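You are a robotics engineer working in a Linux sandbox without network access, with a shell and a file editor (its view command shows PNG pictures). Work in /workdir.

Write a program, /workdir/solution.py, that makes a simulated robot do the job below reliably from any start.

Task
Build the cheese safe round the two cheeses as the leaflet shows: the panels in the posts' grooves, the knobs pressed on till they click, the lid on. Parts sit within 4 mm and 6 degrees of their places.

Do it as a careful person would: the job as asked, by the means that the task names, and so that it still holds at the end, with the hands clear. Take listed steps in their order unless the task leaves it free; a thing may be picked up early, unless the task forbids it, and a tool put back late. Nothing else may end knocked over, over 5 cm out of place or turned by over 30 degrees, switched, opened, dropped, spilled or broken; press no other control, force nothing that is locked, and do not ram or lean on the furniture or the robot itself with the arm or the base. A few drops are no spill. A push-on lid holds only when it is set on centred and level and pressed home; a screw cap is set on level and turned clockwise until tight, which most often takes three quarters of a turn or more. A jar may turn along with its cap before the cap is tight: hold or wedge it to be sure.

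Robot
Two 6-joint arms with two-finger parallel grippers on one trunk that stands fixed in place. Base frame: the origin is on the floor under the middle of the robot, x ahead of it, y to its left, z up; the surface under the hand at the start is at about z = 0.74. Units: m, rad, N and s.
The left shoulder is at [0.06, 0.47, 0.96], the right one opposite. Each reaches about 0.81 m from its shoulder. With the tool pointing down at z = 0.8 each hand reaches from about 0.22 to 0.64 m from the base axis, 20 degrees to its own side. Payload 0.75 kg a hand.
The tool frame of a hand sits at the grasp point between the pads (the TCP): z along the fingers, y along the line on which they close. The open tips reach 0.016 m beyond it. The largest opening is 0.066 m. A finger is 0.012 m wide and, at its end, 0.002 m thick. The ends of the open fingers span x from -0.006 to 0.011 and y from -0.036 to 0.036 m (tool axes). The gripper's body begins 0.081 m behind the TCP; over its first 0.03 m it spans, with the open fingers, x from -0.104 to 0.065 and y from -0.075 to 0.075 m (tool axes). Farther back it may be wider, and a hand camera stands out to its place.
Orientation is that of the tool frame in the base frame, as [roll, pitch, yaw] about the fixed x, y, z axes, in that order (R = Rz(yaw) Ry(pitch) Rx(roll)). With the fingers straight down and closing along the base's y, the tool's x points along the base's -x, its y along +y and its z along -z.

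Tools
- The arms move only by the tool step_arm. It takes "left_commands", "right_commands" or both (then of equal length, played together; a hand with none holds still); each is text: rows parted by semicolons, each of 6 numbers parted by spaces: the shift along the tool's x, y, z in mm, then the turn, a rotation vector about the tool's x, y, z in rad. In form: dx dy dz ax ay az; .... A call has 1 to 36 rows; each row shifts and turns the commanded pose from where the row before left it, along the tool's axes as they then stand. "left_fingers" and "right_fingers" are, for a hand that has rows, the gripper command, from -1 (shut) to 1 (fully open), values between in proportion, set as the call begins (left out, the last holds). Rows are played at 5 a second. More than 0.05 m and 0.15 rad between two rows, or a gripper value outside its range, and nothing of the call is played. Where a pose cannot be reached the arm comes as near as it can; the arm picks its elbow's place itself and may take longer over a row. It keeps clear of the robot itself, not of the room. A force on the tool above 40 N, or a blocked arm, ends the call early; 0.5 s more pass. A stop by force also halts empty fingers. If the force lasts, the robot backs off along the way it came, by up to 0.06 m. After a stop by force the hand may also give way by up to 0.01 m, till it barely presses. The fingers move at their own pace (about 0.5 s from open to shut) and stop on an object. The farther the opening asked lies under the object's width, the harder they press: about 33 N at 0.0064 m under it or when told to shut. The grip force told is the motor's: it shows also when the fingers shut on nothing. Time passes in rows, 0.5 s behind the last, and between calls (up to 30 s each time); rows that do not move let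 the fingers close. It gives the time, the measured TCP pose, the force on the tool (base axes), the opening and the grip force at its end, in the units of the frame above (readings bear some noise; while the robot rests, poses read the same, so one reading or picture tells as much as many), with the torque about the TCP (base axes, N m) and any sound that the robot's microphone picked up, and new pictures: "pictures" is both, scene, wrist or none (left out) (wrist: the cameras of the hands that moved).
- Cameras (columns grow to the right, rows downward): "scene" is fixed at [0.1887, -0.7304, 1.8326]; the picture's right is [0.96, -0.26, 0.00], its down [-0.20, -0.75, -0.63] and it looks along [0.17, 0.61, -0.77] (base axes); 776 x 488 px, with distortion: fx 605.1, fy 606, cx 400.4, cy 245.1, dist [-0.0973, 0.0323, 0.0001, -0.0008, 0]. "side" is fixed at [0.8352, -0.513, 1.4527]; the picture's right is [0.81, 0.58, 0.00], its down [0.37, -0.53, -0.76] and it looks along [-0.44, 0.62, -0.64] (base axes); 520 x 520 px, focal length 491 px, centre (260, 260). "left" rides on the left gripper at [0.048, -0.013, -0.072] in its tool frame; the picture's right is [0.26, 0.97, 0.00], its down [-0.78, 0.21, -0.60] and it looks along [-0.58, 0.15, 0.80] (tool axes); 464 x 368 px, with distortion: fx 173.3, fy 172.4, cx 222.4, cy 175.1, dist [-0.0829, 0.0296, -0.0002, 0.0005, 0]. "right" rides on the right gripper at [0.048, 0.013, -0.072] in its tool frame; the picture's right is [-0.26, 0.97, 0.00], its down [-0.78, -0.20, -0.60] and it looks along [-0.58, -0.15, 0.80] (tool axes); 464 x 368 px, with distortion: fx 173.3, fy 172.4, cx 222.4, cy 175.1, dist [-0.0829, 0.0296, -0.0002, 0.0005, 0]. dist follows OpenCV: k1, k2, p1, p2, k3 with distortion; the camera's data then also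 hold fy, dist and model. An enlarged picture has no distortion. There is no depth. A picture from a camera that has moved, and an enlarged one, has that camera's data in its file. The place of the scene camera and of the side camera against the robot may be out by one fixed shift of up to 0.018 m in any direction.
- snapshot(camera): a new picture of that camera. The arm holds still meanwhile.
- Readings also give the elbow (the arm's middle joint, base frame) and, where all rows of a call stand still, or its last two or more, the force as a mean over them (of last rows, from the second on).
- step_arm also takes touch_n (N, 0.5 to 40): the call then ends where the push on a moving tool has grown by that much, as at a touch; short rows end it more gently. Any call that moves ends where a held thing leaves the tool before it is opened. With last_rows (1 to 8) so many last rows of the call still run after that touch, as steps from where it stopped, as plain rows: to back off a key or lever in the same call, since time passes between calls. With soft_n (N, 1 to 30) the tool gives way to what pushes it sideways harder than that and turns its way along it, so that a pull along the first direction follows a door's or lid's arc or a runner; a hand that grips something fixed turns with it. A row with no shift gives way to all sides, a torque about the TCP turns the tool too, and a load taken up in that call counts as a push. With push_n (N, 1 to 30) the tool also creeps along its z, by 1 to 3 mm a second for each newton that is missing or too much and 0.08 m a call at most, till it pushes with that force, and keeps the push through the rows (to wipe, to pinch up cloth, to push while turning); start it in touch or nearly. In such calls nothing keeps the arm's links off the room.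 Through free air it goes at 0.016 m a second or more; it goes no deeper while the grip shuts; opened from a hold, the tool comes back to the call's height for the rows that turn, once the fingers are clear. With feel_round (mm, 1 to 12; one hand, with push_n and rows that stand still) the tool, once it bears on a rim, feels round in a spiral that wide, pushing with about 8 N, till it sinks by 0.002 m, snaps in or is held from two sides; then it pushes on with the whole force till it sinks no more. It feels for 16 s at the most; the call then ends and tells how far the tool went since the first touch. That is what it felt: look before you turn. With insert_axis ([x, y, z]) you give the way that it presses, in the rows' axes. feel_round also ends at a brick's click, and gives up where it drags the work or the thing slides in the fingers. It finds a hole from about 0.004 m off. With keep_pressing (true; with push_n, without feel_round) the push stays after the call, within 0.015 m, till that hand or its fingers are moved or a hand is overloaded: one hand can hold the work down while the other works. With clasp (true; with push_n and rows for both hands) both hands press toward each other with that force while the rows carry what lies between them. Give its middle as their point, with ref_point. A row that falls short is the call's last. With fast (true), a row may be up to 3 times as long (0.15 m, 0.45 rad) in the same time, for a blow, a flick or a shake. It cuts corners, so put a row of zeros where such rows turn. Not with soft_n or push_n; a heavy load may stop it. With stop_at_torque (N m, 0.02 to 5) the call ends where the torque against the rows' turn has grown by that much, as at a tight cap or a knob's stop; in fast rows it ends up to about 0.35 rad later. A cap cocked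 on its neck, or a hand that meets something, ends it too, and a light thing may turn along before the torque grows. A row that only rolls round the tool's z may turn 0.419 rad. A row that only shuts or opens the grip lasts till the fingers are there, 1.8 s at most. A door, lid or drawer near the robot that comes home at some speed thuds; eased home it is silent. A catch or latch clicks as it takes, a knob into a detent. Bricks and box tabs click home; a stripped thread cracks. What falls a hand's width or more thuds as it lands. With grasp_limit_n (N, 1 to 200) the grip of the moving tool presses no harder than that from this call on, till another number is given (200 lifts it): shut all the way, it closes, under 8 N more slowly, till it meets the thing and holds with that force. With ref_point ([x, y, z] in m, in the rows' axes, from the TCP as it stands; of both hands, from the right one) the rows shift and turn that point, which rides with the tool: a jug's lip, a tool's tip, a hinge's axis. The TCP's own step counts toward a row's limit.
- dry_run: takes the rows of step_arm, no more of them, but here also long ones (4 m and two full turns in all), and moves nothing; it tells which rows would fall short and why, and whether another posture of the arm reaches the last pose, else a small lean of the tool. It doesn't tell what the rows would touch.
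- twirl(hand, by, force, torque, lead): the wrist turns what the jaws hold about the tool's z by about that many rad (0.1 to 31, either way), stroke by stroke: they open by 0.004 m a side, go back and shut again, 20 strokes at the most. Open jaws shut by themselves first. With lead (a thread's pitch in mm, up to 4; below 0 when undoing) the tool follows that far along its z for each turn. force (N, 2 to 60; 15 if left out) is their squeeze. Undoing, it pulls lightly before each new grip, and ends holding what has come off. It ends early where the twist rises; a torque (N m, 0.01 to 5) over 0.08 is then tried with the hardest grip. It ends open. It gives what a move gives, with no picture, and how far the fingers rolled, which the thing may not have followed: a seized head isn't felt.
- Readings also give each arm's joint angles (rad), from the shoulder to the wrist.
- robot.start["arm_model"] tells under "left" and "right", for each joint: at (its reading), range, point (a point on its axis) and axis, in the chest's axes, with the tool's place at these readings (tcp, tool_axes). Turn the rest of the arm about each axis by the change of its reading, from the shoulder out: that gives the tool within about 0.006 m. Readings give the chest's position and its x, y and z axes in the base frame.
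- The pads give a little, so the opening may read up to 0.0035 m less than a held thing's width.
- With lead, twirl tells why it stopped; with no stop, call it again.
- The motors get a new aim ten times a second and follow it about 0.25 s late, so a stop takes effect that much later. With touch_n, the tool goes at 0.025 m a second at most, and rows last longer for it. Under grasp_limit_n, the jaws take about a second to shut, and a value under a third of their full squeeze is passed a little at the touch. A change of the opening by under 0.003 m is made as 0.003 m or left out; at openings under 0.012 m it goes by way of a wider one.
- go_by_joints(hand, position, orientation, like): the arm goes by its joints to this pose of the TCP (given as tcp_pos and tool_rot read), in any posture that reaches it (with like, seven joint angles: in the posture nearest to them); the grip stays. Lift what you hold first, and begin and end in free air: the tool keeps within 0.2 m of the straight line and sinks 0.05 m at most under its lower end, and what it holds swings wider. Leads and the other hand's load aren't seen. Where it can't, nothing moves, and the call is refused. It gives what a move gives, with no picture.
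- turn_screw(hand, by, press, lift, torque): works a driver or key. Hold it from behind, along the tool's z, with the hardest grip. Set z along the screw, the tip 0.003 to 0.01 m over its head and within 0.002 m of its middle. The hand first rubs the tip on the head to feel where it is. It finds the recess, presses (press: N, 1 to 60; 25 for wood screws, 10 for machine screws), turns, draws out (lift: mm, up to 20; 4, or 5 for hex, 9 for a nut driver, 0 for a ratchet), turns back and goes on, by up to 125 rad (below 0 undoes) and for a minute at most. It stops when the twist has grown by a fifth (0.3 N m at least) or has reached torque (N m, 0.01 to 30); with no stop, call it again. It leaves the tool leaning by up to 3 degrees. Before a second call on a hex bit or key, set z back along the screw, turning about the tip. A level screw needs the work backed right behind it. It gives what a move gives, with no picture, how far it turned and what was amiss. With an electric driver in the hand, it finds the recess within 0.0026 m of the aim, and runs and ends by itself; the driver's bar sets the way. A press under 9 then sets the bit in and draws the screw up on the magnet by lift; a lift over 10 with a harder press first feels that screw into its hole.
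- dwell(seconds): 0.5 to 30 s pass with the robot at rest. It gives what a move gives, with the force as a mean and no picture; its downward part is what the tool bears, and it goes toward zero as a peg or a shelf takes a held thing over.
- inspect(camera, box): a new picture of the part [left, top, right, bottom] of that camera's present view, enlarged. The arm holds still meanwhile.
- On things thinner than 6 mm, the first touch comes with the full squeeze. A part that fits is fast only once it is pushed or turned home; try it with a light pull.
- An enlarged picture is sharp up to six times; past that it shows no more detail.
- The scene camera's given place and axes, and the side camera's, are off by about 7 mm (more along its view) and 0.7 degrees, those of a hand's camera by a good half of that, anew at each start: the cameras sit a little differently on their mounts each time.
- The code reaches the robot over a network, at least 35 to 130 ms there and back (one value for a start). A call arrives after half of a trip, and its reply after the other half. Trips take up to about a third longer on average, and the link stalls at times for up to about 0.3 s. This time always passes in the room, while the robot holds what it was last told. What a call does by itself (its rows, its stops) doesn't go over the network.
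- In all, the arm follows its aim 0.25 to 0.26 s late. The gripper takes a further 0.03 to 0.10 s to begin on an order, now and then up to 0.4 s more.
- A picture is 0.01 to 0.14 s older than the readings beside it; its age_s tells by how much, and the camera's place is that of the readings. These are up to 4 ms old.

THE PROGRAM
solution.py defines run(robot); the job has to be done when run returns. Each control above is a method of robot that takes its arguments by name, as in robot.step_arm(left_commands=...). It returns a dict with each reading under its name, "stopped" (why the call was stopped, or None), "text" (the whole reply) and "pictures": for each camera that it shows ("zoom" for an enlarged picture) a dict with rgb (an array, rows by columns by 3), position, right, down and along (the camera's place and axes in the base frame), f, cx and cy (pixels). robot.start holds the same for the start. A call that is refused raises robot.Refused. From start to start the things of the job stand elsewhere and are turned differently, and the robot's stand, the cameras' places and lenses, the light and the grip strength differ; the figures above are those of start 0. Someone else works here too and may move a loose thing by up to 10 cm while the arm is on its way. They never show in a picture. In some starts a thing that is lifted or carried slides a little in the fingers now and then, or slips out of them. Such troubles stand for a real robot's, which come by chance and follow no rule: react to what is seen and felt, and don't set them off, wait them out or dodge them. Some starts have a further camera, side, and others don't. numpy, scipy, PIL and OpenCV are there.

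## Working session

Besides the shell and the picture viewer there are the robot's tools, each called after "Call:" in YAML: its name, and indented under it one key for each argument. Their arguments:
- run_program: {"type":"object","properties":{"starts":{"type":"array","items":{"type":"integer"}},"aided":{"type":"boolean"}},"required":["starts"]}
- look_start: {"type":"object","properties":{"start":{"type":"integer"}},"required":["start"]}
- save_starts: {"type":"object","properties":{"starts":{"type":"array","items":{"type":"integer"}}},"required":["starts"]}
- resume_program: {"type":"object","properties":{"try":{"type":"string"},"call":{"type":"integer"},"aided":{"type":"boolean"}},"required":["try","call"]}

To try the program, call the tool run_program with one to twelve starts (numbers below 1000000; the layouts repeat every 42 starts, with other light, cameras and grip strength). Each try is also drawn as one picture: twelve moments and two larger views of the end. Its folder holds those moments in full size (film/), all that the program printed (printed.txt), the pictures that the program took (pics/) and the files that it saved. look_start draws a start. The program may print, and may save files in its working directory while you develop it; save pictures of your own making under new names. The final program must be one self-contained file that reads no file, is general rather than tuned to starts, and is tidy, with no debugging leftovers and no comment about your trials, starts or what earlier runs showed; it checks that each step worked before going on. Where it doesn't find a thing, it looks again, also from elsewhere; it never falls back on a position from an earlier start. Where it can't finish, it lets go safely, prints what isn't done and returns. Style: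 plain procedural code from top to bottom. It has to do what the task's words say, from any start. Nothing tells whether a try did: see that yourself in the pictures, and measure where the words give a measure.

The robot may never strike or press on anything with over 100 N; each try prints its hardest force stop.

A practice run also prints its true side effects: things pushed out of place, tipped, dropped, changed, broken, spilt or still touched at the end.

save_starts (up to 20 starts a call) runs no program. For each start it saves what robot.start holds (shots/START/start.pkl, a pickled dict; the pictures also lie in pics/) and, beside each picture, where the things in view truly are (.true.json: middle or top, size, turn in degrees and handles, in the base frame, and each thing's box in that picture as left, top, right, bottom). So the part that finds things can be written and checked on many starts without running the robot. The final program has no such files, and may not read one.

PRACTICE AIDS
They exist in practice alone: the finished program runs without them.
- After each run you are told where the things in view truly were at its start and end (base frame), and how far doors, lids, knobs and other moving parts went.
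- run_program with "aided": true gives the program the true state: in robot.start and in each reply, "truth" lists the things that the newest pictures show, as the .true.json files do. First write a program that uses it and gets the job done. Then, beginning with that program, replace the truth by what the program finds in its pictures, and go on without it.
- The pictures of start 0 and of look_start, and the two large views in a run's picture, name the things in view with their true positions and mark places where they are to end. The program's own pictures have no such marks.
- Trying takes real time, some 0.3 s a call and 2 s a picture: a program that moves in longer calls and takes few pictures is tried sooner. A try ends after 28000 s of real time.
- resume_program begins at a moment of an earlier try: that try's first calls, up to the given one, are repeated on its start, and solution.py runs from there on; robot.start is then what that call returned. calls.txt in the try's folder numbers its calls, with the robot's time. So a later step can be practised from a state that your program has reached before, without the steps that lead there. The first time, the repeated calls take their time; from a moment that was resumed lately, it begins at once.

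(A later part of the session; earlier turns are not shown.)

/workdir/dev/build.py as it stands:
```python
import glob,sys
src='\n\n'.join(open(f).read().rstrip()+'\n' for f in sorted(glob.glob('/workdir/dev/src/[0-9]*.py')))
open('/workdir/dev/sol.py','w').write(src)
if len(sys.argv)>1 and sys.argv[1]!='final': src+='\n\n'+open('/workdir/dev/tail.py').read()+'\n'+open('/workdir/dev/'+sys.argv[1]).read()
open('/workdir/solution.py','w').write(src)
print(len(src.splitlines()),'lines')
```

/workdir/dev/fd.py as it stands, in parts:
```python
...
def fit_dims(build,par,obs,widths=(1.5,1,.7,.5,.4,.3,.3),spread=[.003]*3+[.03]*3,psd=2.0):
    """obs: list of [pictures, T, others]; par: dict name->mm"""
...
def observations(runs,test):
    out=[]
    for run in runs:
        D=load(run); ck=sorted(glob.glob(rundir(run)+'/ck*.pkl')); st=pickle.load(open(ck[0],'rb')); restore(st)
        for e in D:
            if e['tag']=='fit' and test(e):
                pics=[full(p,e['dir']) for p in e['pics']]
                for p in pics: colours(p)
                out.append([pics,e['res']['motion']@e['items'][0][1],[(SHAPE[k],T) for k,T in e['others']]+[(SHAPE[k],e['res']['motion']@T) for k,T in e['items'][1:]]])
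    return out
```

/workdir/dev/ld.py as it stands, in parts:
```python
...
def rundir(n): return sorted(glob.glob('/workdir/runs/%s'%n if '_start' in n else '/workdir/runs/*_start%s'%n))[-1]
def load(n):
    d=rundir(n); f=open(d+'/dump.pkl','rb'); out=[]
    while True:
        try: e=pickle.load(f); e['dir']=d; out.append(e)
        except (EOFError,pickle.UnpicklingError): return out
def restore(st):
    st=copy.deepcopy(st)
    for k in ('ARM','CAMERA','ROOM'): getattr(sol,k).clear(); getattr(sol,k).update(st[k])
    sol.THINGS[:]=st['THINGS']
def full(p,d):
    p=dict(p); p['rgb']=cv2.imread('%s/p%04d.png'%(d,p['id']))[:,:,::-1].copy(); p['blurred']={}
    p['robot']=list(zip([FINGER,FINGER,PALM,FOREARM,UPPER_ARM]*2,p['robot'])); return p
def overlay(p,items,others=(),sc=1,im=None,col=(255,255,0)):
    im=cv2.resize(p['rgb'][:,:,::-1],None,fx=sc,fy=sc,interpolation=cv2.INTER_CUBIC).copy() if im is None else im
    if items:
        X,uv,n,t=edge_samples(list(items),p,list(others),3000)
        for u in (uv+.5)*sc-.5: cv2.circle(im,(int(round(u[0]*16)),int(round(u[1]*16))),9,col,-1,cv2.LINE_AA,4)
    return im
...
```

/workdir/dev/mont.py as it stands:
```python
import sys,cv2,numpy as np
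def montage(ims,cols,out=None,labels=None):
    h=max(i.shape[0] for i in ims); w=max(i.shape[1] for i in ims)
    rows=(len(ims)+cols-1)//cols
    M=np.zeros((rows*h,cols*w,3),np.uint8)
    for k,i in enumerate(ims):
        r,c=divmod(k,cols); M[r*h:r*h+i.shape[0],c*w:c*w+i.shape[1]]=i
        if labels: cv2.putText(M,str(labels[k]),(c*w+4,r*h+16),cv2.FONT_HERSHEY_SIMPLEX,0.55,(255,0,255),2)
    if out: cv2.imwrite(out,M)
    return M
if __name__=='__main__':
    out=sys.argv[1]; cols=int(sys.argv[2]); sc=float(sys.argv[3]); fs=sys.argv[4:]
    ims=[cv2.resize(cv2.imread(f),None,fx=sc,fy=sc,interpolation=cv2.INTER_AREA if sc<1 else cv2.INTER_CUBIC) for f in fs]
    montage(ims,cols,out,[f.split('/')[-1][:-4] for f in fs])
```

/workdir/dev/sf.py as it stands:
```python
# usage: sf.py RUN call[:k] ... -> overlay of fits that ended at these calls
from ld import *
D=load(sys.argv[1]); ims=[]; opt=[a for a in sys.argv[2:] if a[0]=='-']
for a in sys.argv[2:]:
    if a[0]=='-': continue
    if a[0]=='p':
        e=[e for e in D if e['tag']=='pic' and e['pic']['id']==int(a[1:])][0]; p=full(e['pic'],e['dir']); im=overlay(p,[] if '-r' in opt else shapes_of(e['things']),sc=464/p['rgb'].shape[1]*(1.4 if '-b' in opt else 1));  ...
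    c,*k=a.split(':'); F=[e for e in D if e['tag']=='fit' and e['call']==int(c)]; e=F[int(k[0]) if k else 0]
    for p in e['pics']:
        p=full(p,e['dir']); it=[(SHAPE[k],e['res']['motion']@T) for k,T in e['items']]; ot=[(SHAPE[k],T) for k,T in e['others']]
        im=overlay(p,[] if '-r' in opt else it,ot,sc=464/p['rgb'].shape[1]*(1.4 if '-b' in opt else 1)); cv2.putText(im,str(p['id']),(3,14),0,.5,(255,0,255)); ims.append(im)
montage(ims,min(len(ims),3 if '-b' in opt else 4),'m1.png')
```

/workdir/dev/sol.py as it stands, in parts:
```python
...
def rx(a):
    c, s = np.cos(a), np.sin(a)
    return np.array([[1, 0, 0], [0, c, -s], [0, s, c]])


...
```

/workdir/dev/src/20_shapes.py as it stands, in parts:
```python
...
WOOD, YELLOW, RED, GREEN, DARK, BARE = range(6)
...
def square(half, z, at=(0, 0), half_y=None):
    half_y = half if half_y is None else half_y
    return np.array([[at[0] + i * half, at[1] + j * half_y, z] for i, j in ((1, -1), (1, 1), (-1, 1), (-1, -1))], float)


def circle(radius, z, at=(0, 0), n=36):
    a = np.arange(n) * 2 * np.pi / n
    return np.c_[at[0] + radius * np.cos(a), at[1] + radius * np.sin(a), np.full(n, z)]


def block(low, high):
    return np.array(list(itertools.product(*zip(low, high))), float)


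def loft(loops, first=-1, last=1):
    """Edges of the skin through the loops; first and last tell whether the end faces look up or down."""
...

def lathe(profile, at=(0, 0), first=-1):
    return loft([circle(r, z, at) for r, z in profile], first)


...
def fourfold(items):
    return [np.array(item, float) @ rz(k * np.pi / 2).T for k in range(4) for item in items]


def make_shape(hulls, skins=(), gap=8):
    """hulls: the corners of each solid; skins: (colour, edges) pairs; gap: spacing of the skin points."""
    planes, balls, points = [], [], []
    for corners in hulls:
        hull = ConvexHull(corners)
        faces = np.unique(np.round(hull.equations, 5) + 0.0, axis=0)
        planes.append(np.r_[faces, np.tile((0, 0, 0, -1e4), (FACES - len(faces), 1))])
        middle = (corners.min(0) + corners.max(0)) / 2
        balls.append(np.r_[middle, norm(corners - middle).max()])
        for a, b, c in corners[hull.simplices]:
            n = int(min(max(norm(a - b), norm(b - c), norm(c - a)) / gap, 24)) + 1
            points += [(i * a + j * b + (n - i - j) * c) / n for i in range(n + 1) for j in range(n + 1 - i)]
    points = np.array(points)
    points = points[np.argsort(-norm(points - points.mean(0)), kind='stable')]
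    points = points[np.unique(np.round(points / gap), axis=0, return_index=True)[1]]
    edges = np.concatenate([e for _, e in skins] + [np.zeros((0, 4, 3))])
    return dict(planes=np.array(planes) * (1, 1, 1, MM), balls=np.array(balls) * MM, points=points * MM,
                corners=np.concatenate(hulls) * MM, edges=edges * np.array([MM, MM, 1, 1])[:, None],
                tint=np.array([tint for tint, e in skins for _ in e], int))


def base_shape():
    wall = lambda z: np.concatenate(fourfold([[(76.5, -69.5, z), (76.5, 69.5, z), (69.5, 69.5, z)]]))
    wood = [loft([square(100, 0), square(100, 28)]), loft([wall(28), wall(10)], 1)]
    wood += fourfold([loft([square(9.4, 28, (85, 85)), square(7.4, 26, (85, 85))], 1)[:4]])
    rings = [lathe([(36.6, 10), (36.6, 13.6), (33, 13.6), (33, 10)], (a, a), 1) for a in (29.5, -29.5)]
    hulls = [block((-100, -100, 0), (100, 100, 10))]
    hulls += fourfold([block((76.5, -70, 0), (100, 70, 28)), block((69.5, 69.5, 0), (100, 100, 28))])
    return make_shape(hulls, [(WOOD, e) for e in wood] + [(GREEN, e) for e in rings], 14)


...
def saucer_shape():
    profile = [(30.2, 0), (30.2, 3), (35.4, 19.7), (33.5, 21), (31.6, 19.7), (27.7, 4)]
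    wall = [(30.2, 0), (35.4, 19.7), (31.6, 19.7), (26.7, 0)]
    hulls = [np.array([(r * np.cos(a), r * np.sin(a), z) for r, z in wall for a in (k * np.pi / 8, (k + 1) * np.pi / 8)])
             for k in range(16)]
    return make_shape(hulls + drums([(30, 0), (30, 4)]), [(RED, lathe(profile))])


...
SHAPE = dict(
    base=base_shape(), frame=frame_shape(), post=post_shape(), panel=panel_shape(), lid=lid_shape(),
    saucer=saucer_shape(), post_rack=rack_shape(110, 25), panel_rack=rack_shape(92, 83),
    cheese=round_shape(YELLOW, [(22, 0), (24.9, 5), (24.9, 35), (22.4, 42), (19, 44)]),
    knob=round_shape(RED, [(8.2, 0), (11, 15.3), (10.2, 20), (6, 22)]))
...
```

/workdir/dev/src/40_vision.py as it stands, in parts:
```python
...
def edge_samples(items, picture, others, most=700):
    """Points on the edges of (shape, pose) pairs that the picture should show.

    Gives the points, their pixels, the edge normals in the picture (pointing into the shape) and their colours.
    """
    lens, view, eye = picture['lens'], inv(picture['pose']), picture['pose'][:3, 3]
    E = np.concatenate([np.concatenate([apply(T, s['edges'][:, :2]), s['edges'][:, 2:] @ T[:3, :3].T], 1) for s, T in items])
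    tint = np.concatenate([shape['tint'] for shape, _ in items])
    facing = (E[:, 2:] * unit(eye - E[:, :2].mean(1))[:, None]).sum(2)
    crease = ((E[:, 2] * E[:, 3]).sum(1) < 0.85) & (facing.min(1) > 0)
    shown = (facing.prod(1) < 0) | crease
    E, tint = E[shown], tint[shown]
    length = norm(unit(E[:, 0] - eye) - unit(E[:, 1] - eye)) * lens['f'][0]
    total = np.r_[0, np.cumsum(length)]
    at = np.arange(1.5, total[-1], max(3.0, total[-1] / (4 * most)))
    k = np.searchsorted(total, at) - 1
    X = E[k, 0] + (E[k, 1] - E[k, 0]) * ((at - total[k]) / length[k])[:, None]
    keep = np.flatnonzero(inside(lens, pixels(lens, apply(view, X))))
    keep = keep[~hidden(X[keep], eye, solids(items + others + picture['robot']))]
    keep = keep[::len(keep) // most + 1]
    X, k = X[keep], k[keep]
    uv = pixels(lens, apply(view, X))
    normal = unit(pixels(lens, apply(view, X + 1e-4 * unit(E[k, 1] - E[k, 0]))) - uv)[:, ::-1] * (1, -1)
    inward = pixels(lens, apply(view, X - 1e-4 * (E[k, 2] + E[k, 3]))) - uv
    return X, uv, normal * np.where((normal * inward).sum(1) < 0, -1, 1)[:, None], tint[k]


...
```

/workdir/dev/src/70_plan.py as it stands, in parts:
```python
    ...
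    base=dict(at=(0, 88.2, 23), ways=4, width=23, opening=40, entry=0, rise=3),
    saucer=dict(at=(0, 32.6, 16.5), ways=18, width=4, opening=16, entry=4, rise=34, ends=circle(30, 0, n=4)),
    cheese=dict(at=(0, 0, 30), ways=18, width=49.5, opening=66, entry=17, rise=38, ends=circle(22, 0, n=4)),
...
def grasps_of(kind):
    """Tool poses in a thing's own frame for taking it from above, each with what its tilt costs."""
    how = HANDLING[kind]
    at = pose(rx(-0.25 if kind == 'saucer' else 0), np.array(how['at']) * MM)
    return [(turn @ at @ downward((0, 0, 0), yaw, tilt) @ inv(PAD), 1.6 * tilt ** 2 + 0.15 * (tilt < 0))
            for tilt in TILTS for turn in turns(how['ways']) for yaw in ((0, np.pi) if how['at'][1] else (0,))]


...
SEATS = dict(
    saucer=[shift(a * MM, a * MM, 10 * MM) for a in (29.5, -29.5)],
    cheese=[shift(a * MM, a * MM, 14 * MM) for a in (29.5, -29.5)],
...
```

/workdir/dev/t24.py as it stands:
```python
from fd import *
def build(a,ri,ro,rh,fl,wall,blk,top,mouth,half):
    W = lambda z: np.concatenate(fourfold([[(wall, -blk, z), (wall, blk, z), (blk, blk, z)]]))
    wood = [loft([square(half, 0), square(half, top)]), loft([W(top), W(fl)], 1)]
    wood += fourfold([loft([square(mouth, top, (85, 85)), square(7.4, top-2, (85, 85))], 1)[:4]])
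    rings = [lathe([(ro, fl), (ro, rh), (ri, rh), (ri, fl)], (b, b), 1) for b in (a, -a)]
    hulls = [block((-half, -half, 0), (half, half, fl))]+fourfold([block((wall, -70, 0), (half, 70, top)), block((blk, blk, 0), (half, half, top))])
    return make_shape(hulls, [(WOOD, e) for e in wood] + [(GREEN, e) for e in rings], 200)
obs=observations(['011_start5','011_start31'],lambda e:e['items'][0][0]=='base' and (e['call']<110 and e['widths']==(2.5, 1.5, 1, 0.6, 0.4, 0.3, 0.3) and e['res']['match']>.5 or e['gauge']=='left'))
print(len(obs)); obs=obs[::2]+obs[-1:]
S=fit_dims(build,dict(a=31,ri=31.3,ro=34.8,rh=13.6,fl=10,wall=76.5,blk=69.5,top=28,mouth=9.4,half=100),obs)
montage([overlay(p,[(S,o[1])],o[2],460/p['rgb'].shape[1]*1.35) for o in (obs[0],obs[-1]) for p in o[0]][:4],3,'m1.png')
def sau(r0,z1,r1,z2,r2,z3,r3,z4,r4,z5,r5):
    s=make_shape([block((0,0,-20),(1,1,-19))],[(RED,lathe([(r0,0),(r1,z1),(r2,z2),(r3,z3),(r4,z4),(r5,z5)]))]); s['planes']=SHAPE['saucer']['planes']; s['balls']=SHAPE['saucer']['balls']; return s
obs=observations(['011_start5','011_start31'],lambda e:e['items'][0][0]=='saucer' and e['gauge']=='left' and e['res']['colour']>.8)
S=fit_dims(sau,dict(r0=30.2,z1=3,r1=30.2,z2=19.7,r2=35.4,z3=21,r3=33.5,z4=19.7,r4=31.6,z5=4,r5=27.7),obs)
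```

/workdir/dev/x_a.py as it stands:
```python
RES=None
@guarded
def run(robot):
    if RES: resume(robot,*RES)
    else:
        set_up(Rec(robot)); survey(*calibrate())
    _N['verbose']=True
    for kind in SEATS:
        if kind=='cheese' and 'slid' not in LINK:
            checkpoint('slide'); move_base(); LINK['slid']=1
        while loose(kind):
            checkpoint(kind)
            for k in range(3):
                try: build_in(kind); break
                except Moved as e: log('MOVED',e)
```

View /workdir/dev/m2.png

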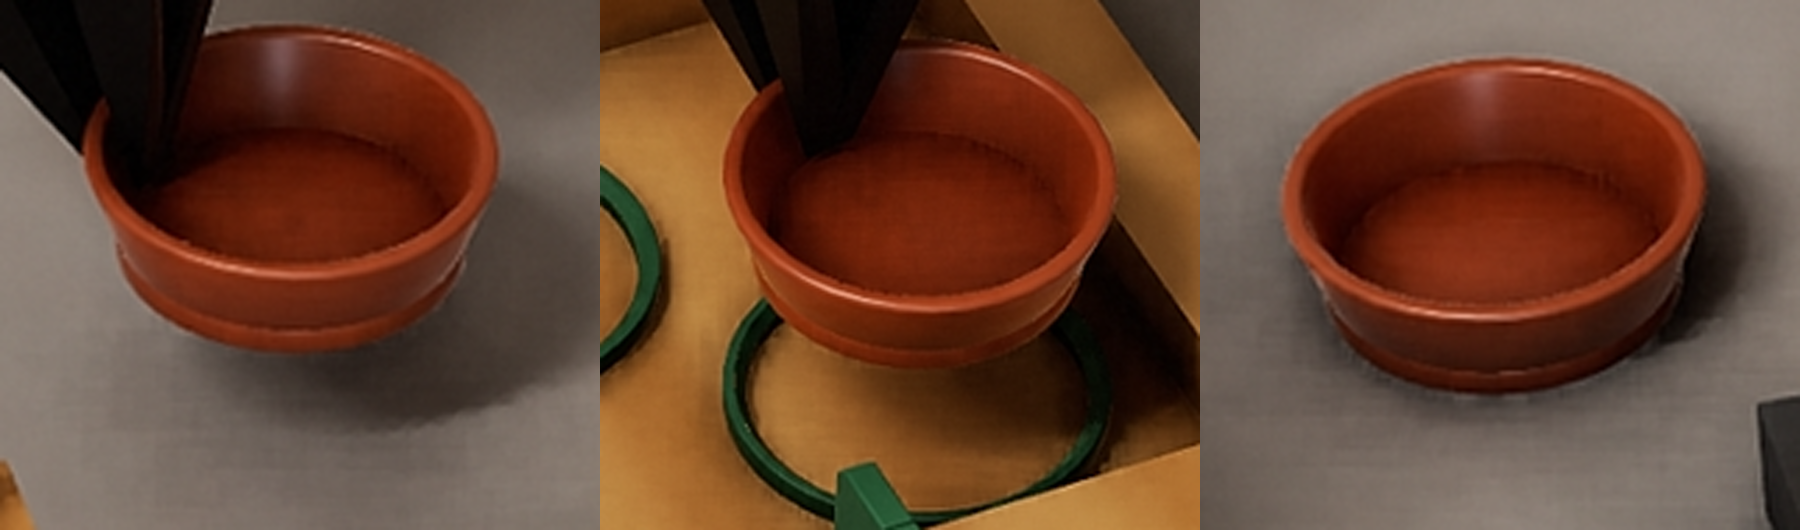

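```bash
cd /workdir/dev; python - <<'E'
import re
p='src/20_shapes.py'; s=open(p).read()
s=s.replace('''def make_shape(hulls, skins=(), gap=8):
    """hulls: the corners of each solid; skins: (colour, edges) pairs; gap: spacing of the skin points."""''','''def make_shape(hulls, skins=(), gap=8, smooth=None):
    """hulls: the corners of each solid; skins: (colour, edges) pairs; gap: spacing of the skin points.

    Skins of the colour smooth show only their outlines.
    """''')
s=s.replace('''    edges = np.concatenate([e for _, e in skins] + [np.zeros((0, 4, 3))])
''','''    edges = np.concatenate([e for _, e in skins] + [np.zeros((0, 4, 3))])
    tint = np.array([tint for tint, e in skins for _ in e], int)
''')
s=s.replace('''                tint=np.array([tint for tint, e in skins for _ in e], int))''','''                tint=tint, sharp=((edges[:, 2] * edges[:, 3]).sum(1) < 0.85) & (tint != smooth))''')
s=s.replace('''def lathe(profile, at=(0, 0), first=-1):
    return loft([circle(r, z, at) for r, z in profile], first)''','''def lathe(profile, at=(0, 0), first=-1, last=1):
    return loft([circle(r, z, at) for r, z in profile], first, last)''')
open(p,'w').write(s)
p='src/40_vision.py'; s=open(p).read()
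s=s.replace('''    crease = ((E[:, 2] * E[:, 3]).sum(1) < 0.85) & (facing.min(1) > 0)
    shown = (facing.prod(1) < 0) | crease''','''    shown = (facing.prod(1) < 0) | np.concatenate([shape['sharp'] for shape, _ in items]) & (facing.min(1) > 0)''')
open(p,'w').write(s)
p='t24.py'; s=open(p).read()
s=s.replace("(b, b), 1) for b","(b, b), -1,-1) for b").replace("rings], 200)","rings], 200,GREEN)").replace("lathe([(ro, fl), (ro, rh), (ri, rh), (ri, fl)]","lathe([(ro, rf), (ro, rh), (ri, rh), (ri, rf)]").replace("def build(a,","def build(rf,a,").replace("dict(a=31,","dict(rf=10,a=31,")
s=s[:s.index('def sau')]
s+='''
def sau(r0,z1,r1,z2,r2,z3,r3,z4,r4,z5,r5):
    s=make_shape([block((0,0,-20),(1,1,-19))],[(RED,lathe([(r0,0),(r0,z1),(r1,z1+.5),(r2,z2),(r3,z3),(r4,z4),(r5,z5)]))],smooth=RED); s['planes']=SHAPE['saucer']['planes']; s['balls']=SHAPE['saucer']['balls']; return s
obs=observations(['011_start5','011_start31'],lambda e:e['items'][0][0]=='saucer' and e['gauge']=='left' and e['res']['colour']>.8)
S=fit_dims(sau,dict(r0=30,z1=4,r1=29.5,z2=19.3,r2=35,z3=20.5,r3=33.3,z4=19.3,r4=31.6,z5=4,r5=26.7),obs)
'''
open(p,'w').write(s)
E
python build.py; python t24.py
```

```text
1704 lines
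44
{'rf': 9.27, 'a': 31.02, 'ri': 31.85, 'ro': 35.32, 'rh': 12.45, 'fl': 9.09, 'wall': 76.71, 'blk': 69.74, 'top': 26.76, 'mouth': 8.89, 'half': 100.16} [0.12 0.02 0.04 0.04 0.12 0.12 0.04 0.06 0.1  0.04 0.04] match/colour [0.86 0.97]
{'r0': 28.5, 'z1': 1.76, 'r1': 29.61, 'z2': 18.65, 'r2': 34.11, 'z3': 19.5, 'r3': 33.85, 'z4': 19.17, 'r4': 31.07, 'z5': 4.27, 'r5': 25.81} [0.61 0.63 0.32 0.87 0.19 0.89 0.5  1.05 0.48 1.89 0.73] match/colour [0.84 0.97]
```

```bash
cd /workdir/dev; python - <<'E'
p='src/20_shapes.py'; s=open(p).read()
s=s.replace('''    wood = [loft([square(100, 0), square(100, 28)]), loft([wall(28), wall(10)], 1)]
    wood += fourfold([loft([square(9.4, 28, (85, 85)), square(7.4, 26, (85, 85))], 1)[:4]])
    rings = [lathe([(36.6, 10), (36.6, 13.6), (33, 13.6), (33, 10)], (a, a), 1) for a in (29.5, -29.5)]''','''    wood = [loft([square(100.1, 1), square(100.1, 27.8)]), loft([wall(27.8), wall(10)], 1)]
    wood += fourfold([loft([square(9, 27.8, (85, 85)), square(7.4, 26, (85, 85))], 1)[:4]])
    rings = [lathe([(35.2, 10.2), (35.2, 13.3), (31.9, 13.3), (31.9, 10.2)], (a, a), -1, -1) for a in (31, -31)]''')
s=s.replace("[(76.5, -69.5, z), (76.5, 69.5, z), (69.5, 69.5, z)]","[(76.7, -69.7, z), (76.7, 69.7, z), (69.7, 69.7, z)]")
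s=s.replace("[(GREEN, e) for e in rings], 14)","[(GREEN, e) for e in rings], 14, GREEN)")
s=s.replace('''    profile = [(30.2, 0), (30.2, 3), (35.4, 19.7), (33.5, 21), (31.6, 19.7), (27.7, 4)]
    wall = [(30.2, 0), (35.4, 19.7), (31.6, 19.7), (26.7, 0)]''','''    rim = [(33 + 1.9 * np.cos(a), 18.4 + 1.9 * np.sin(a)) for a in np.radians(np.arange(-15, 166, 30))]
    profile = [(29.7, 0), (29.7, 4)] + rim + [(27, 4.5)]
    wall = [(29.5, 0), (34.8, 19.5), (31.4, 19.5), (26, 0)]''')
open(p,'w').write(s)
p='src/70_plan.py'; s=open(p).read()
s=s.replace("(29.5, -29.5)","(31, -31)").replace("rx(-0.25 if","rx(-0.29 if").replace("at=(0, 32.6, 16.5), ways=18, width=4,","at=(0, 32.2, 16.5), ways=18, width=3.6,")
open(p,'w').write(s)
E
python build.py x_a.py
```

```text
1789 lines
```

Call:
run_program:
  starts: [5,31]
  aided: true

```text
start 5: the program ran to its end; ended at 477 s after 307 calls; force stops 0; side effects: safe cheese1 is still touched; picture: runs/012_start5/film.png
truly, at the start (base frame, m): cheese safe base middle [0.44, 0.05, 0.754], turned -90.0 degrees; grooved corner post middle [0.335, 0.382, 0.823], turned -96.0 degrees; grooved corner post middle [0.329, 0.326, 0.823], turned 174.0 degrees; grooved corner post middle [0.323, 0.271, 0.823], turned 174.0 degrees; grooved corner post middle [0.317, 0.215, 0.823], turned -6.0 degrees; gauze panel middle [0.278, -0.166, 0.802], turned -90.0 degrees; gauze panel middle [0.32, -0.165, 0.802], turned -90.0 degrees; gauze panel middle [0.362, -0.165, 0.802], turned -90.0 degrees; gauze panel middle [0.404, -0.165, 0.802], turned -90.0 degrees; small clay saucer middle [0.293, 0.484, 0.75], turned -83.0 degrees; small hard cheese middle [0.343, -0.451, 0.762], turned -128.0 degrees;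 small clay saucer middle [0.455, 0.507, 0.75], turned 29.0 degrees; small hard cheese middle [0.314, -0.328, 0.762], turned 105.0 degrees; top frame middle [0.537, 0.325, 0.746], turned -87.0 degrees; green safe lid middle [0.578, -0.289, 0.758], turned 169.0 degrees; red corner knob middle [0.627, 0.109, 0.751], turned 167.0 degrees
truly, at the end (base frame, m): cheese safe base middle [0.335, 0.063, 0.754], turned -89.0 degrees; grooved corner post middle [0.335, 0.382, 0.823], turned -96.0 degrees; grooved corner post middle [0.329, 0.326, 0.823], turned 174.0 degrees; grooved corner post middle [0.323, 0.271, 0.823], turned 174.0 degrees; grooved corner post middle [0.317, 0.215, 0.823], turned -6.0 degrees; gauze panel middle [0.278, -0.166, 0.802], turned -90.0 degrees; gauze panel middle [0.32, -0.165, 0.802], turned -90.0 degrees; gauze panel middle [0.362, -0.165, 0.802], turned -90.0 degrees; gauze panel middle [0.404, -0.165, 0.802], turned -90.0 degrees; small clay saucer middle [0.303, 0.095, 0.76], turned 148.0 degrees; small hard cheese middle [0.343, -0.451, 0.762], turned -128.0 degrees; small clay saucer middle [0.366, 0.033, 0.76], turned 18.0 degrees; small hard cheese middle [0.367, 0.031, 0.812], turned 35.0 degrees; top frame middle [0.537, 0.325, 0.746], turned -87.0 degrees; green safe lid middle [0.578, -0.289, 0.758], turned 169.0 degrees; red corner knob middle [0.627, 0.109, 0.751], turned 167.0 degrees
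EXC Trouble('the cheese is not seen in the hand')

start 31: the program ran to its end; ended at 192 s after 101 calls; force stops 0; side effects: none; picture: runs/012_start31/film.png
truly, at the start (base frame, m): cheese safe base middle [0.428, 0.08, 0.754], turned -93.0 degrees; grooved corner post middle [0.326, 0.423, 0.823], turned -89.0 degrees; grooved corner post middle [0.327, 0.367, 0.823], turned -179.0 degrees; grooved corner post middle [0.328, 0.311, 0.823], turned -179.0 degrees; grooved corner post middle [0.329, 0.255, 0.823], turned 1.0 degrees; gauze panel middle [0.283, -0.159, 0.802], turned -93.0 degrees; gauze panel middle [0.325, -0.162, 0.802], turned -93.0 degrees; gauze panel middle [0.367, -0.164, 0.802], turned -93.0 degrees; gauze panel middle [0.409, -0.166, 0.802], turned -93.0 degrees; small clay saucer middle [0.337, 0.601, 0.75], turned -147.0 degrees; small hard cheese middle [0.523, -0.282, 0.762], turned -177.0 degrees; small clay saucer middle [0.577, 0.581, 0.75], turned 36.0 degrees; small hard cheese middle [0.302, -0.332, 0.762], turned -72.0 degrees; top frame middle [0.52, 0.365, 0.746], turned -86.0 degrees; green safe lid middle [0.53, -0.128, 0.758], turned -90.0 degrees; red corner knob middle [0.293, 0.118, 0.751], turned -101.0 degrees
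truly, at the end (base frame, m): cheese safe base middle [0.428, 0.08, 0.754], turned -93.0 degrees; grooved corner post middle [0.326, 0.423, 0.823], turned -89.0 degrees; grooved corner post middle [0.327, 0.367, 0.823], turned -179.0 degrees; grooved corner post middle [0.328, 0.311, 0.823], turned -179.0 degrees; grooved corner post middle [0.329, 0.255, 0.823], turned 1.0 degrees; gauze panel middle [0.283, -0.159, 0.802], turned -93.0 degrees; gauze panel middle [0.325, -0.162, 0.802], turned -93.0 degrees; gauze panel middle [0.367, -0.164, 0.802], turned -93.0 degrees; gauze panel middle [0.409, -0.166, 0.802], turned -93.0 degrees; small clay saucer middle [0.337, 0.601, 0.75], turned -147.0 degrees; small hard cheese middle [0.523, -0.282, 0.762], turned -177.0 degrees; small clay saucer middle [0.577, 0.581, 0.75], turned 36.0 degrees; small hard cheese middle [0.302, -0.332, 0.762], turned -72.0 degrees; top frame middle [0.52, 0.365, 0.746], turned -86.0 degrees; green safe lid middle [0.53, -0.128, 0.758], turned -90.0 degrees; red corner knob middle [0.293, 0.118, 0.751], turned -101.0 degrees
EXC Trouble('the right arm could not be calibrated')
```

```bash
cd /workdir/runs; cut -c1-170 012_start5/log.txt | grep -v 'find\|^  \+[a-zA-Z~^]' | head -120; echo; cut -c1-170 012_start31/log.txt | grep -v '^  \+[a-zA-Z~^]'
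```

```text
  49   96 cal left 11 misfit 2.9
  53  103 cal left 12 misfit 3.7
  63  124 no sight right
  75  145 no sight right
  79  152 no sight right
  84  163 no sight right
 124  242 ===== saucer cpu 23 wall 153
 124  242   approach left saucer [466.5 491.6 740. ] tilt 17
 127  260       fit saucer 1 [127] m0.90 c1.00 n360 [ 1.3  1.8  1.3  0.9 -0.4 -0. ]
 128  262     settle [-0.1 -0.5 -0.7 -1.9 -6.2 -3. ]
 130  263       fit saucer 1 [130] m0.90 c0.99 n342 [ 0.2  0.3 -0.1  2.4 -0.8  0. ]
 132  266     lower 0.0 [-0.4 -0.  -0.2  1.9 -2.  -1.5] F [-8.5 -1.4  4.4]
 132  266     settle [-0.4 -0.  -0.2  1.9 -2.  -1.5]
 134  268   closed 3.8 23.2
 139  271       fit saucer 1 [137, 138, 139] m0.86 c0.97 n833 [-1.7 -1.   0.2 -9.1  4.  29.5]
 139  271     grip moved 1.3 w 3.8
 139  271   set_into left
 146  282       fit base 1 [143, 144, 145, 146] m0.83 c0.87 n1593 [-0.2  0.4 -0.   0.1 -1.4  0.1]
 146  282       fit saucer 1 [143, 144, 145] m0.89 c0.95 n494 [-0.5 -0.1  0.5 -4.   2.7 16.6]
 146  282     grip moved 0.8 w 3.8
 150  287     settle [-0.6 -0.   0.3 -1.6 -0.1  1.6]
 155  288       fit base 1 [152, 153, 154, 155] m0.84 c0.86 n1873 [-0.7 -0.2 -0.2  1.2  0.9 -0.2]
 155  288       fit saucer 1 [152, 153, 154] m0.89 c0.96 n414 [-0.2 -0.  -0.5 -4.9 -5.3  7.2]
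 155  288     grip moved 0.7 w 3.8
 160  294     settle [-0.3  0.5  0.5 -2.1 -2.3 -4.2]
 162  297     lower 0.0 [ 0.2 -0.9 -2.4  1.4  0.8  3.1] F [-3.8  4.8  5.9]
 169  301       fit base 2 [166, 167, 168, 169] m0.79 c0.86 n1804 [ 0.3 -0.3 -0.2 -0.6 -0.6 -0.3]
 169  301       fit saucer 1 [166, 167, 168] m0.79 c0.90 n593 [ -0.4  -0.8   2.  -10.6 -13.1 -21.1]
 169  301   seated saucer [-0.4 -0.8  0.   0.   0.   0. ]
 169  301 ===== saucer cpu 26 wall 202
 169  301   approach left saucer [302.6 470.7 740. ] tilt 22
 172  310       fit saucer 1 [172] m0.91 c0.97 n422 [ 3.4  2.9 -0.  -0.4 -0.  -0. ]
 174  313     settle [-0.5  0.3  1.   1.5  0.1  3.9]
 176  313       fit saucer 1 [176] m0.90 c0.95 n382 [-0.1 -0.1 -0.2  0.2  1.5  0. ]
 178  316     lower 0.0 [ 0.5 -1.1 -0.1  4.1  2.3  3. ] F [3.3 0.  4.6]
 180  318     settle [-0.7  0.4  0.4 -2.3 -2.5 -1.6]
 182  320   closed 2.3 22.8
 187  324       fit saucer 1 [185, 186, 187] m0.87 c0.99 n458 [-1.2  1.1  2.  11.1 -1.4 -8.7]
 187  324     grip moved 3.1 w 2.3
 187  324   set_into left
 194  337       fit base 2 [191, 192, 193, 194] m0.82 c0.78 n1964 [-0.3  0.8 -0.4 -1.2 -0.6  0.9]
 194  337       fit saucer 1 [191, 192, 193] m0.88 c0.90 n537 [ 0.2 -0.4 -0.9 -1.1  5.   0.6]
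 194  337     grip moved 1.2 w 2.3
 196  341     settle [ 0.3 -0.6  1.7 -0.4 -2.  -0.6]
 201  342       fit base 2 [198, 199, 200, 201] m0.81 c0.73 n1676 [-0.   0.1 -0.6 -0.4  0.6 -0.3]
 201  342       fit saucer 1 [198, 199, 200] m0.85 c0.85 n552 [-0.  -0.  -0.  -0.  -3.3 -0.4]
 201  342     grip moved 0.2 w 2.3
 203  345     settle [-0.3 -0.1  0.  -0.3  1.1  0.7]
 205  347     lower 0.0 [-0.8  1.4 -1.3 -3.4  0.7 -5.4] F [-5.8  8.7  7.3]
 212  351       fit base 3 [209, 210, 211, 212] m0.75 c0.77 n2660 [-0.2 -5.6 -0.2  1.  -2.  13.4]
 212  351       fit saucer 1 [209, 210, 211] m0.80 c0.79 n753 [-1.  -0.6  1.6  7.4  2.3 -5.2]
 212  351   seated saucer [-1.  -0.6  0.   0.   0.   0. ]
 212  351 ===== slide cpu 29 wall 251
 212  351   approach left knob [413.9 164.9 740. ] tilt 0
 215  362       fit knob 1 [215] m0.90 c0.95 n248 [ 0.1  1.9 -0.2 -1.  -0.1 -0. ]
 216  364     settle [ 0.2 -0.4  0.3 -0.2  2.6 -3.5]
 218  365       fit knob 1 [218] m0.90 c0.91 n267 [ 0.1  0.2 -0.5 -1.1 -0.3  0. ]
 220  368     lower 0.0 [ 0.9 -1.1  0.9  7.8  6.3 -3.4] F [-1.8  1.9  4.3]
 223  371     settle [-1.6  1.6 -1.9 -3.4 -3.2 -2.9]
 225  373   closed 20.5 22.8
 230  376       fit knob 1 [228, 229, 230] m0.82 c0.77 n325 [ -0.1   2.4   0.1 -12.6 -86.1  10.6]
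 230  376     grip moved 3.2 w 20.5
 230  376   set_down left [500. 480. 740.]
 233  383       fit knob 1 [233] m0.83 c0.73 n247 [  0.    0.    0.  -11.5  32.    1. ]
 233  383     grip moved 0.7 w 20.5
 236  388     lower 0.0 [ 0.6  0.7 -1.1 -5.4  1.7 -0.1] F [-9.   0.2  5.7]
 240  392       fit knob 1 [240] m0.89 c1.00 n243 [0.1 0.2 0.  0.  0.1 0. ]
 240  392   approach left base [442.3  30.2 738.3] tilt 30
 244  399       fit base 3 [243, 244] m0.74 c0.65 n1279 [ 0.1 -0.8  1.6 -6.1 -0.6 -5.4]
 245  400     settle [ 0.5 -0.2 -0.1 -1.1  6.8  1.5]
 247  401       fit base 3 [247] m0.68 c0.64 n495 [ 0.  -0.3  0.1  1.1  0.3  2.4]
 249  404     lower 0.0 [ 0.6 -0.5 -0.4  1.8  4.3  3.3] F [-17.5  13.4   3.8]
 249  404     settle [ 0.6 -0.5 -0.4  1.8  4.3  3.3]
 251  406   closed 22.8 23.6
 259  417       fit base 3 [257, 258, 259] m0.75 c0.77 n1551 [-0.2 -0.7 -1.4 -3.  -2.1  1.7]
 259  417   slid [ 0.6 -2.9 -1.4 -2.1  3.   4.2]
 259  417 ===== cheese cpu 35 wall 303
 260  425   approach right cheese [ 337.2 -468.3  739.7] tilt 15
 263  432       fit cheese 1 [263] m0.60 c0.50 n327 [-0.6 -1.  -2.7  3.5  0.2 -0. ]
 266  432       fit cheese 1 [266, 265, 264] m0.76 c0.60 n161 [ 1.6  5.3 -0.4  0.6 -0.5 -0. ]
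 266  432 MOVED the cheese has moved
 266  432   approach right cheese [ 336.3 -468.   739.3] tilt 15
 269  435       fit cheese 1 [269] m0.58 c0.49 n330 [ 0.1 -1.2 -2.5  0.7 -0.9  0. ]
 272  435       fit cheese 1 [272, 271, 270] m0.79 c0.57 n162 [ 2.3  4.8 -0.5  0.6 -0.4  0. ]
 272  435 MOVED the cheese has moved
 272  435   approach right cheese [ 336.2 -468.2  738.8] tilt 15
 275  437       fit cheese 1 [275] m0.57 c0.50 n327 [ 0.5 -1.  -2.1  0.1 -1.4  0. ]
 278  437       fit cheese 1 [278, 277, 276] m0.76 c0.59 n162 [ 2.7  2.5 -0.3  0.7 -0.4  0. ]
 278  437 MOVED the cheese has moved
 278  437 ===== cheese cpu 37 wall 320
 278  437   approach right cheese [ 336.4 -468.1  738.5] tilt 15
 281  440       fit cheese 1 [281] m0.60 c0.51 n328 [ 0.  -1.3 -1.9  2.5  0.6 -0. ]
 284  440       fit cheese 1 [284, 283, 282] m0.79 c0.59 n162 [ 2.3  2.  -0.3  0.7 -0.4 -0. ]
 284  440 MOVED the cheese has moved
 284  440   approach right cheese [ 309.8 -344.9  739.4] tilt 15
 288  452       fit cheese 1 [288] m0.75 c0.72 n329 [-3.2  3.2 -2.5  3.3 -2.4 -0. ]
 289  454     settle [-0.4 -1.1 -0.2 -0.2  4.8  3. ]
 291  454       fit cheese 1 [291] m0.64 c0.71 n341 [-0.1  0.6 -0.2  3.9 -0.6 -0. ]
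 293  457     lower 0.0 [ 0.2 -0.7 -0.1 -1.8  0.6  0.2] F [3.2 0.3 5.1]
 293  457     settle [ 0.2 -0.7 -0.1 -1.8  0.6  0.2]
 295  460   closed 47.1 23.1
 300  463       fit cheese 1 [298, 299, 300] m0.73 c0.60 n471 [ -0.4   0.2  -0.    0.5   6.1 -21.7]
 300  463     grip moved 0.6 w 47.1
 300  463   set_into right
 307  476       fit base 3 [304, 305, 306, 307] m0.74 c0.77 n1873 [-1.7  0.1  0.8  3.1  1.1  2.2]
 307  476       fit cheese 1 [304, 305, 306] m0.62 c0.40 n501 [ -0.6  -0.4   0.4 -26.3  59.1  13.7]
 307  476       fit cheese 1 [304, 305, 306] m0.62 c0.40 n500 [ -0.6  -0.4   0.4 -27.5 -21.3  13.6]
 307  476       fit cheese 1 [304, 305, 306] m0.60 c0.42 n501 [  2.6  -0.   -0.1 -12.5 -75.2  12.9]
 307  476       fit cheese 1 [304, 305, 306] m0.63 c0.40 n500 [  -0.6   -0.4    0.4  -29.1 -140.8    9.8]
 307  476       fit cheese 1 [304, 305, 306] m0.59 c0.38 n499 [  4.8   0.9  -1.4  37.1 -61.9   4.2]
 307  476       fit cheese 1 [304, 305, 306] m0.61 c0.42 n500 [   3.5   -0.1   -6.1   -8.9 -151.9    5.5]
 307  476       fit cheese 1 [304, 305, 306] m0.63 c0.40 n500 [ -0.5  -0.6  -5.6 -28.6 -21.5  11.2]
 307  476       fit cheese 1 [304, 305, 306] m0.62 c0.42 n501 [  3.   -0.1  -6.1 -12.  -73.1   8.2]
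 307  476       fit cheese 1 [304, 305, 306] m0.63 c0.40 n500 [   0.2   -0.5   -5.6  -26.6 -141.    14. ]
 307  476       fit cheese 1 [304, 305, 306] m0.60 c0.42 n501 [  2.3  -0.1  -6.1 -14.3  45.7   1.4]
 307  476       fit cheese 1 [304, 305, 306] m0.60 c0.42 n501 [  -1.9   -0.1   -3.8  -12.1 -152.6    1.8]
 307  476       fit cheese 1 [304, 305, 306] m0.59 c0.42 n496 [  -1.8    0.6   -4.3   18.1 -218.5  -11.6]
 307  476       fit cheese 1 [304, 305, 306] m0.60 c0.41 n501 [ -2.2   0.1  -3.6  -2.3 -70.9  -3.6]
 307  476       fit cheese 1 [304, 305, 306] m0.62 c0.40 n500 [  -5.1   -0.5   -3.3  -29.  -141.2    9.1]
 307  476       fit cheese 1 [304, 305, 306] m0.59 c0.38 n498 [  0.1   1.   -4.7  37.5 -63.2   4.2]

  28   57 no sight left
  33   68 no sight left
  37   75 no sight left
  53  100 no sight left
  62  120 no sight right
  66  126 no sight right
  79  152 no sight right
  83  158 no sight right
  87  163 no sight right
  91  169 no sight right
  95  175 no sight right
 100  186 no sight right
 101  192 Traceback (most recent call last):
<run_path>.Trouble: the right arm could not be calibrated

 101  192 ===== end cpu 8 wall 108
```

```bash
cd /workdir/dev; cat > t25.py <<'E'
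from ld import *
ims=[]
for run in sys.argv[1:]:
    D=load(run); restore(pickle.load(open(sorted(glob.glob(rundir(run)+'/ck*.pkl'))[0],'rb')))
    F=[e for e in D if e['tag']=='fit' and e['call']<112 and e['widths'] and e['widths'][0] in(2.5,9)]
    for e0,e in zip(F,F[1:]):
        if e['widths'][0]!=2.5: continue
        r=e['res']; bad=r['match']<.5 or r['colour']<.5 or r['count']<150
        print(e['call'],e['pics'][0]['name'][0],'wide m%.2f c%.2f'%(e0['res']['match'],e0['res']['colour']),'zoom m%.2f c%.2f n%d'%(r['match'],r['colour'],r['count']),'BAD' if bad else '',end=' | ')
        if bad and len(ims)<16:
            for q in (e0,e):
                p=full(q['pics'][0],q['dir']); im=overlay(p,[(SHAPE['base'],q['res']['motion']@q['items'][0][1])]); cv2.putText(im,str(p['id']),(3,14),0,.5,(255,0,255)); ims.append(im)
    print()
montage(ims,4,'m1.png')
E
python t25.py 012_start31
```

```text
8 l wide m0.49 c0.70 zoom m0.83 c0.98 n522  | 12 l wide m0.79 c0.71 zoom m0.78 c0.88 n632  | 16 l wide m0.60 c0.73 zoom m0.75 c0.96 n554  | 20 l wide m0.78 c0.74 zoom m0.86 c0.96 n543  | 24 l wide m0.75 c0.73 zoom m0.82 c0.91 n489  | 28 l wide m0.65 c0.76 zoom m0.34 c0.79 n608 BAD | 33 l wide m0.65 c0.75 zoom m0.41 c0.78 n472 BAD | 37 l wide m0.36 c0.66 zoom m0.26 c0.73 n475 BAD | 41 l wide m0.78 c0.73 zoom m0.83 c0.85 n453  | 45 l wide m0.77 c0.71 zoom m0.81 c0.97 n497  | 49 l wide m0.75 c0.74 zoom m0.82 c0.97 n614  | 53 l wide m0.45 c0.72 zoom m0.35 c0.72 n405 BAD | 58 r wide m0.84 c0.73 zoom m0.85 c0.95 n498  | 62 r wide m0.44 c0.68 zoom m0.34 c0.75 n463 BAD | 66 r wide m0.56 c0.73 zoom m0.30 c0.67 n443 BAD | 71 r wide m0.84 c0.73 zoom m0.87 c1.00 n493  | 75 r wide m0.63 c0.73 zoom m0.56 c0.75 n435  | 79 r wide m0.00 c0.00 zoom m0.00 c0.00 n0 BAD | 83 r wide m0.00 c0.00 zoom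 m0.00 c0.00 n0 BAD | 87 r wide m0.00 c0.00 zoom m0.00 c0.00 n0 BAD | 91 r wide m0.00 c0.00 zoom m0.00 c0.00 n0 BAD | 95 r wide m0.00 c0.00 zoom m0.00 c0.00 n0 BAD | 100 r wide m0.00 c0.00 zoom m0.00 c0.00 n0 BAD | 
```

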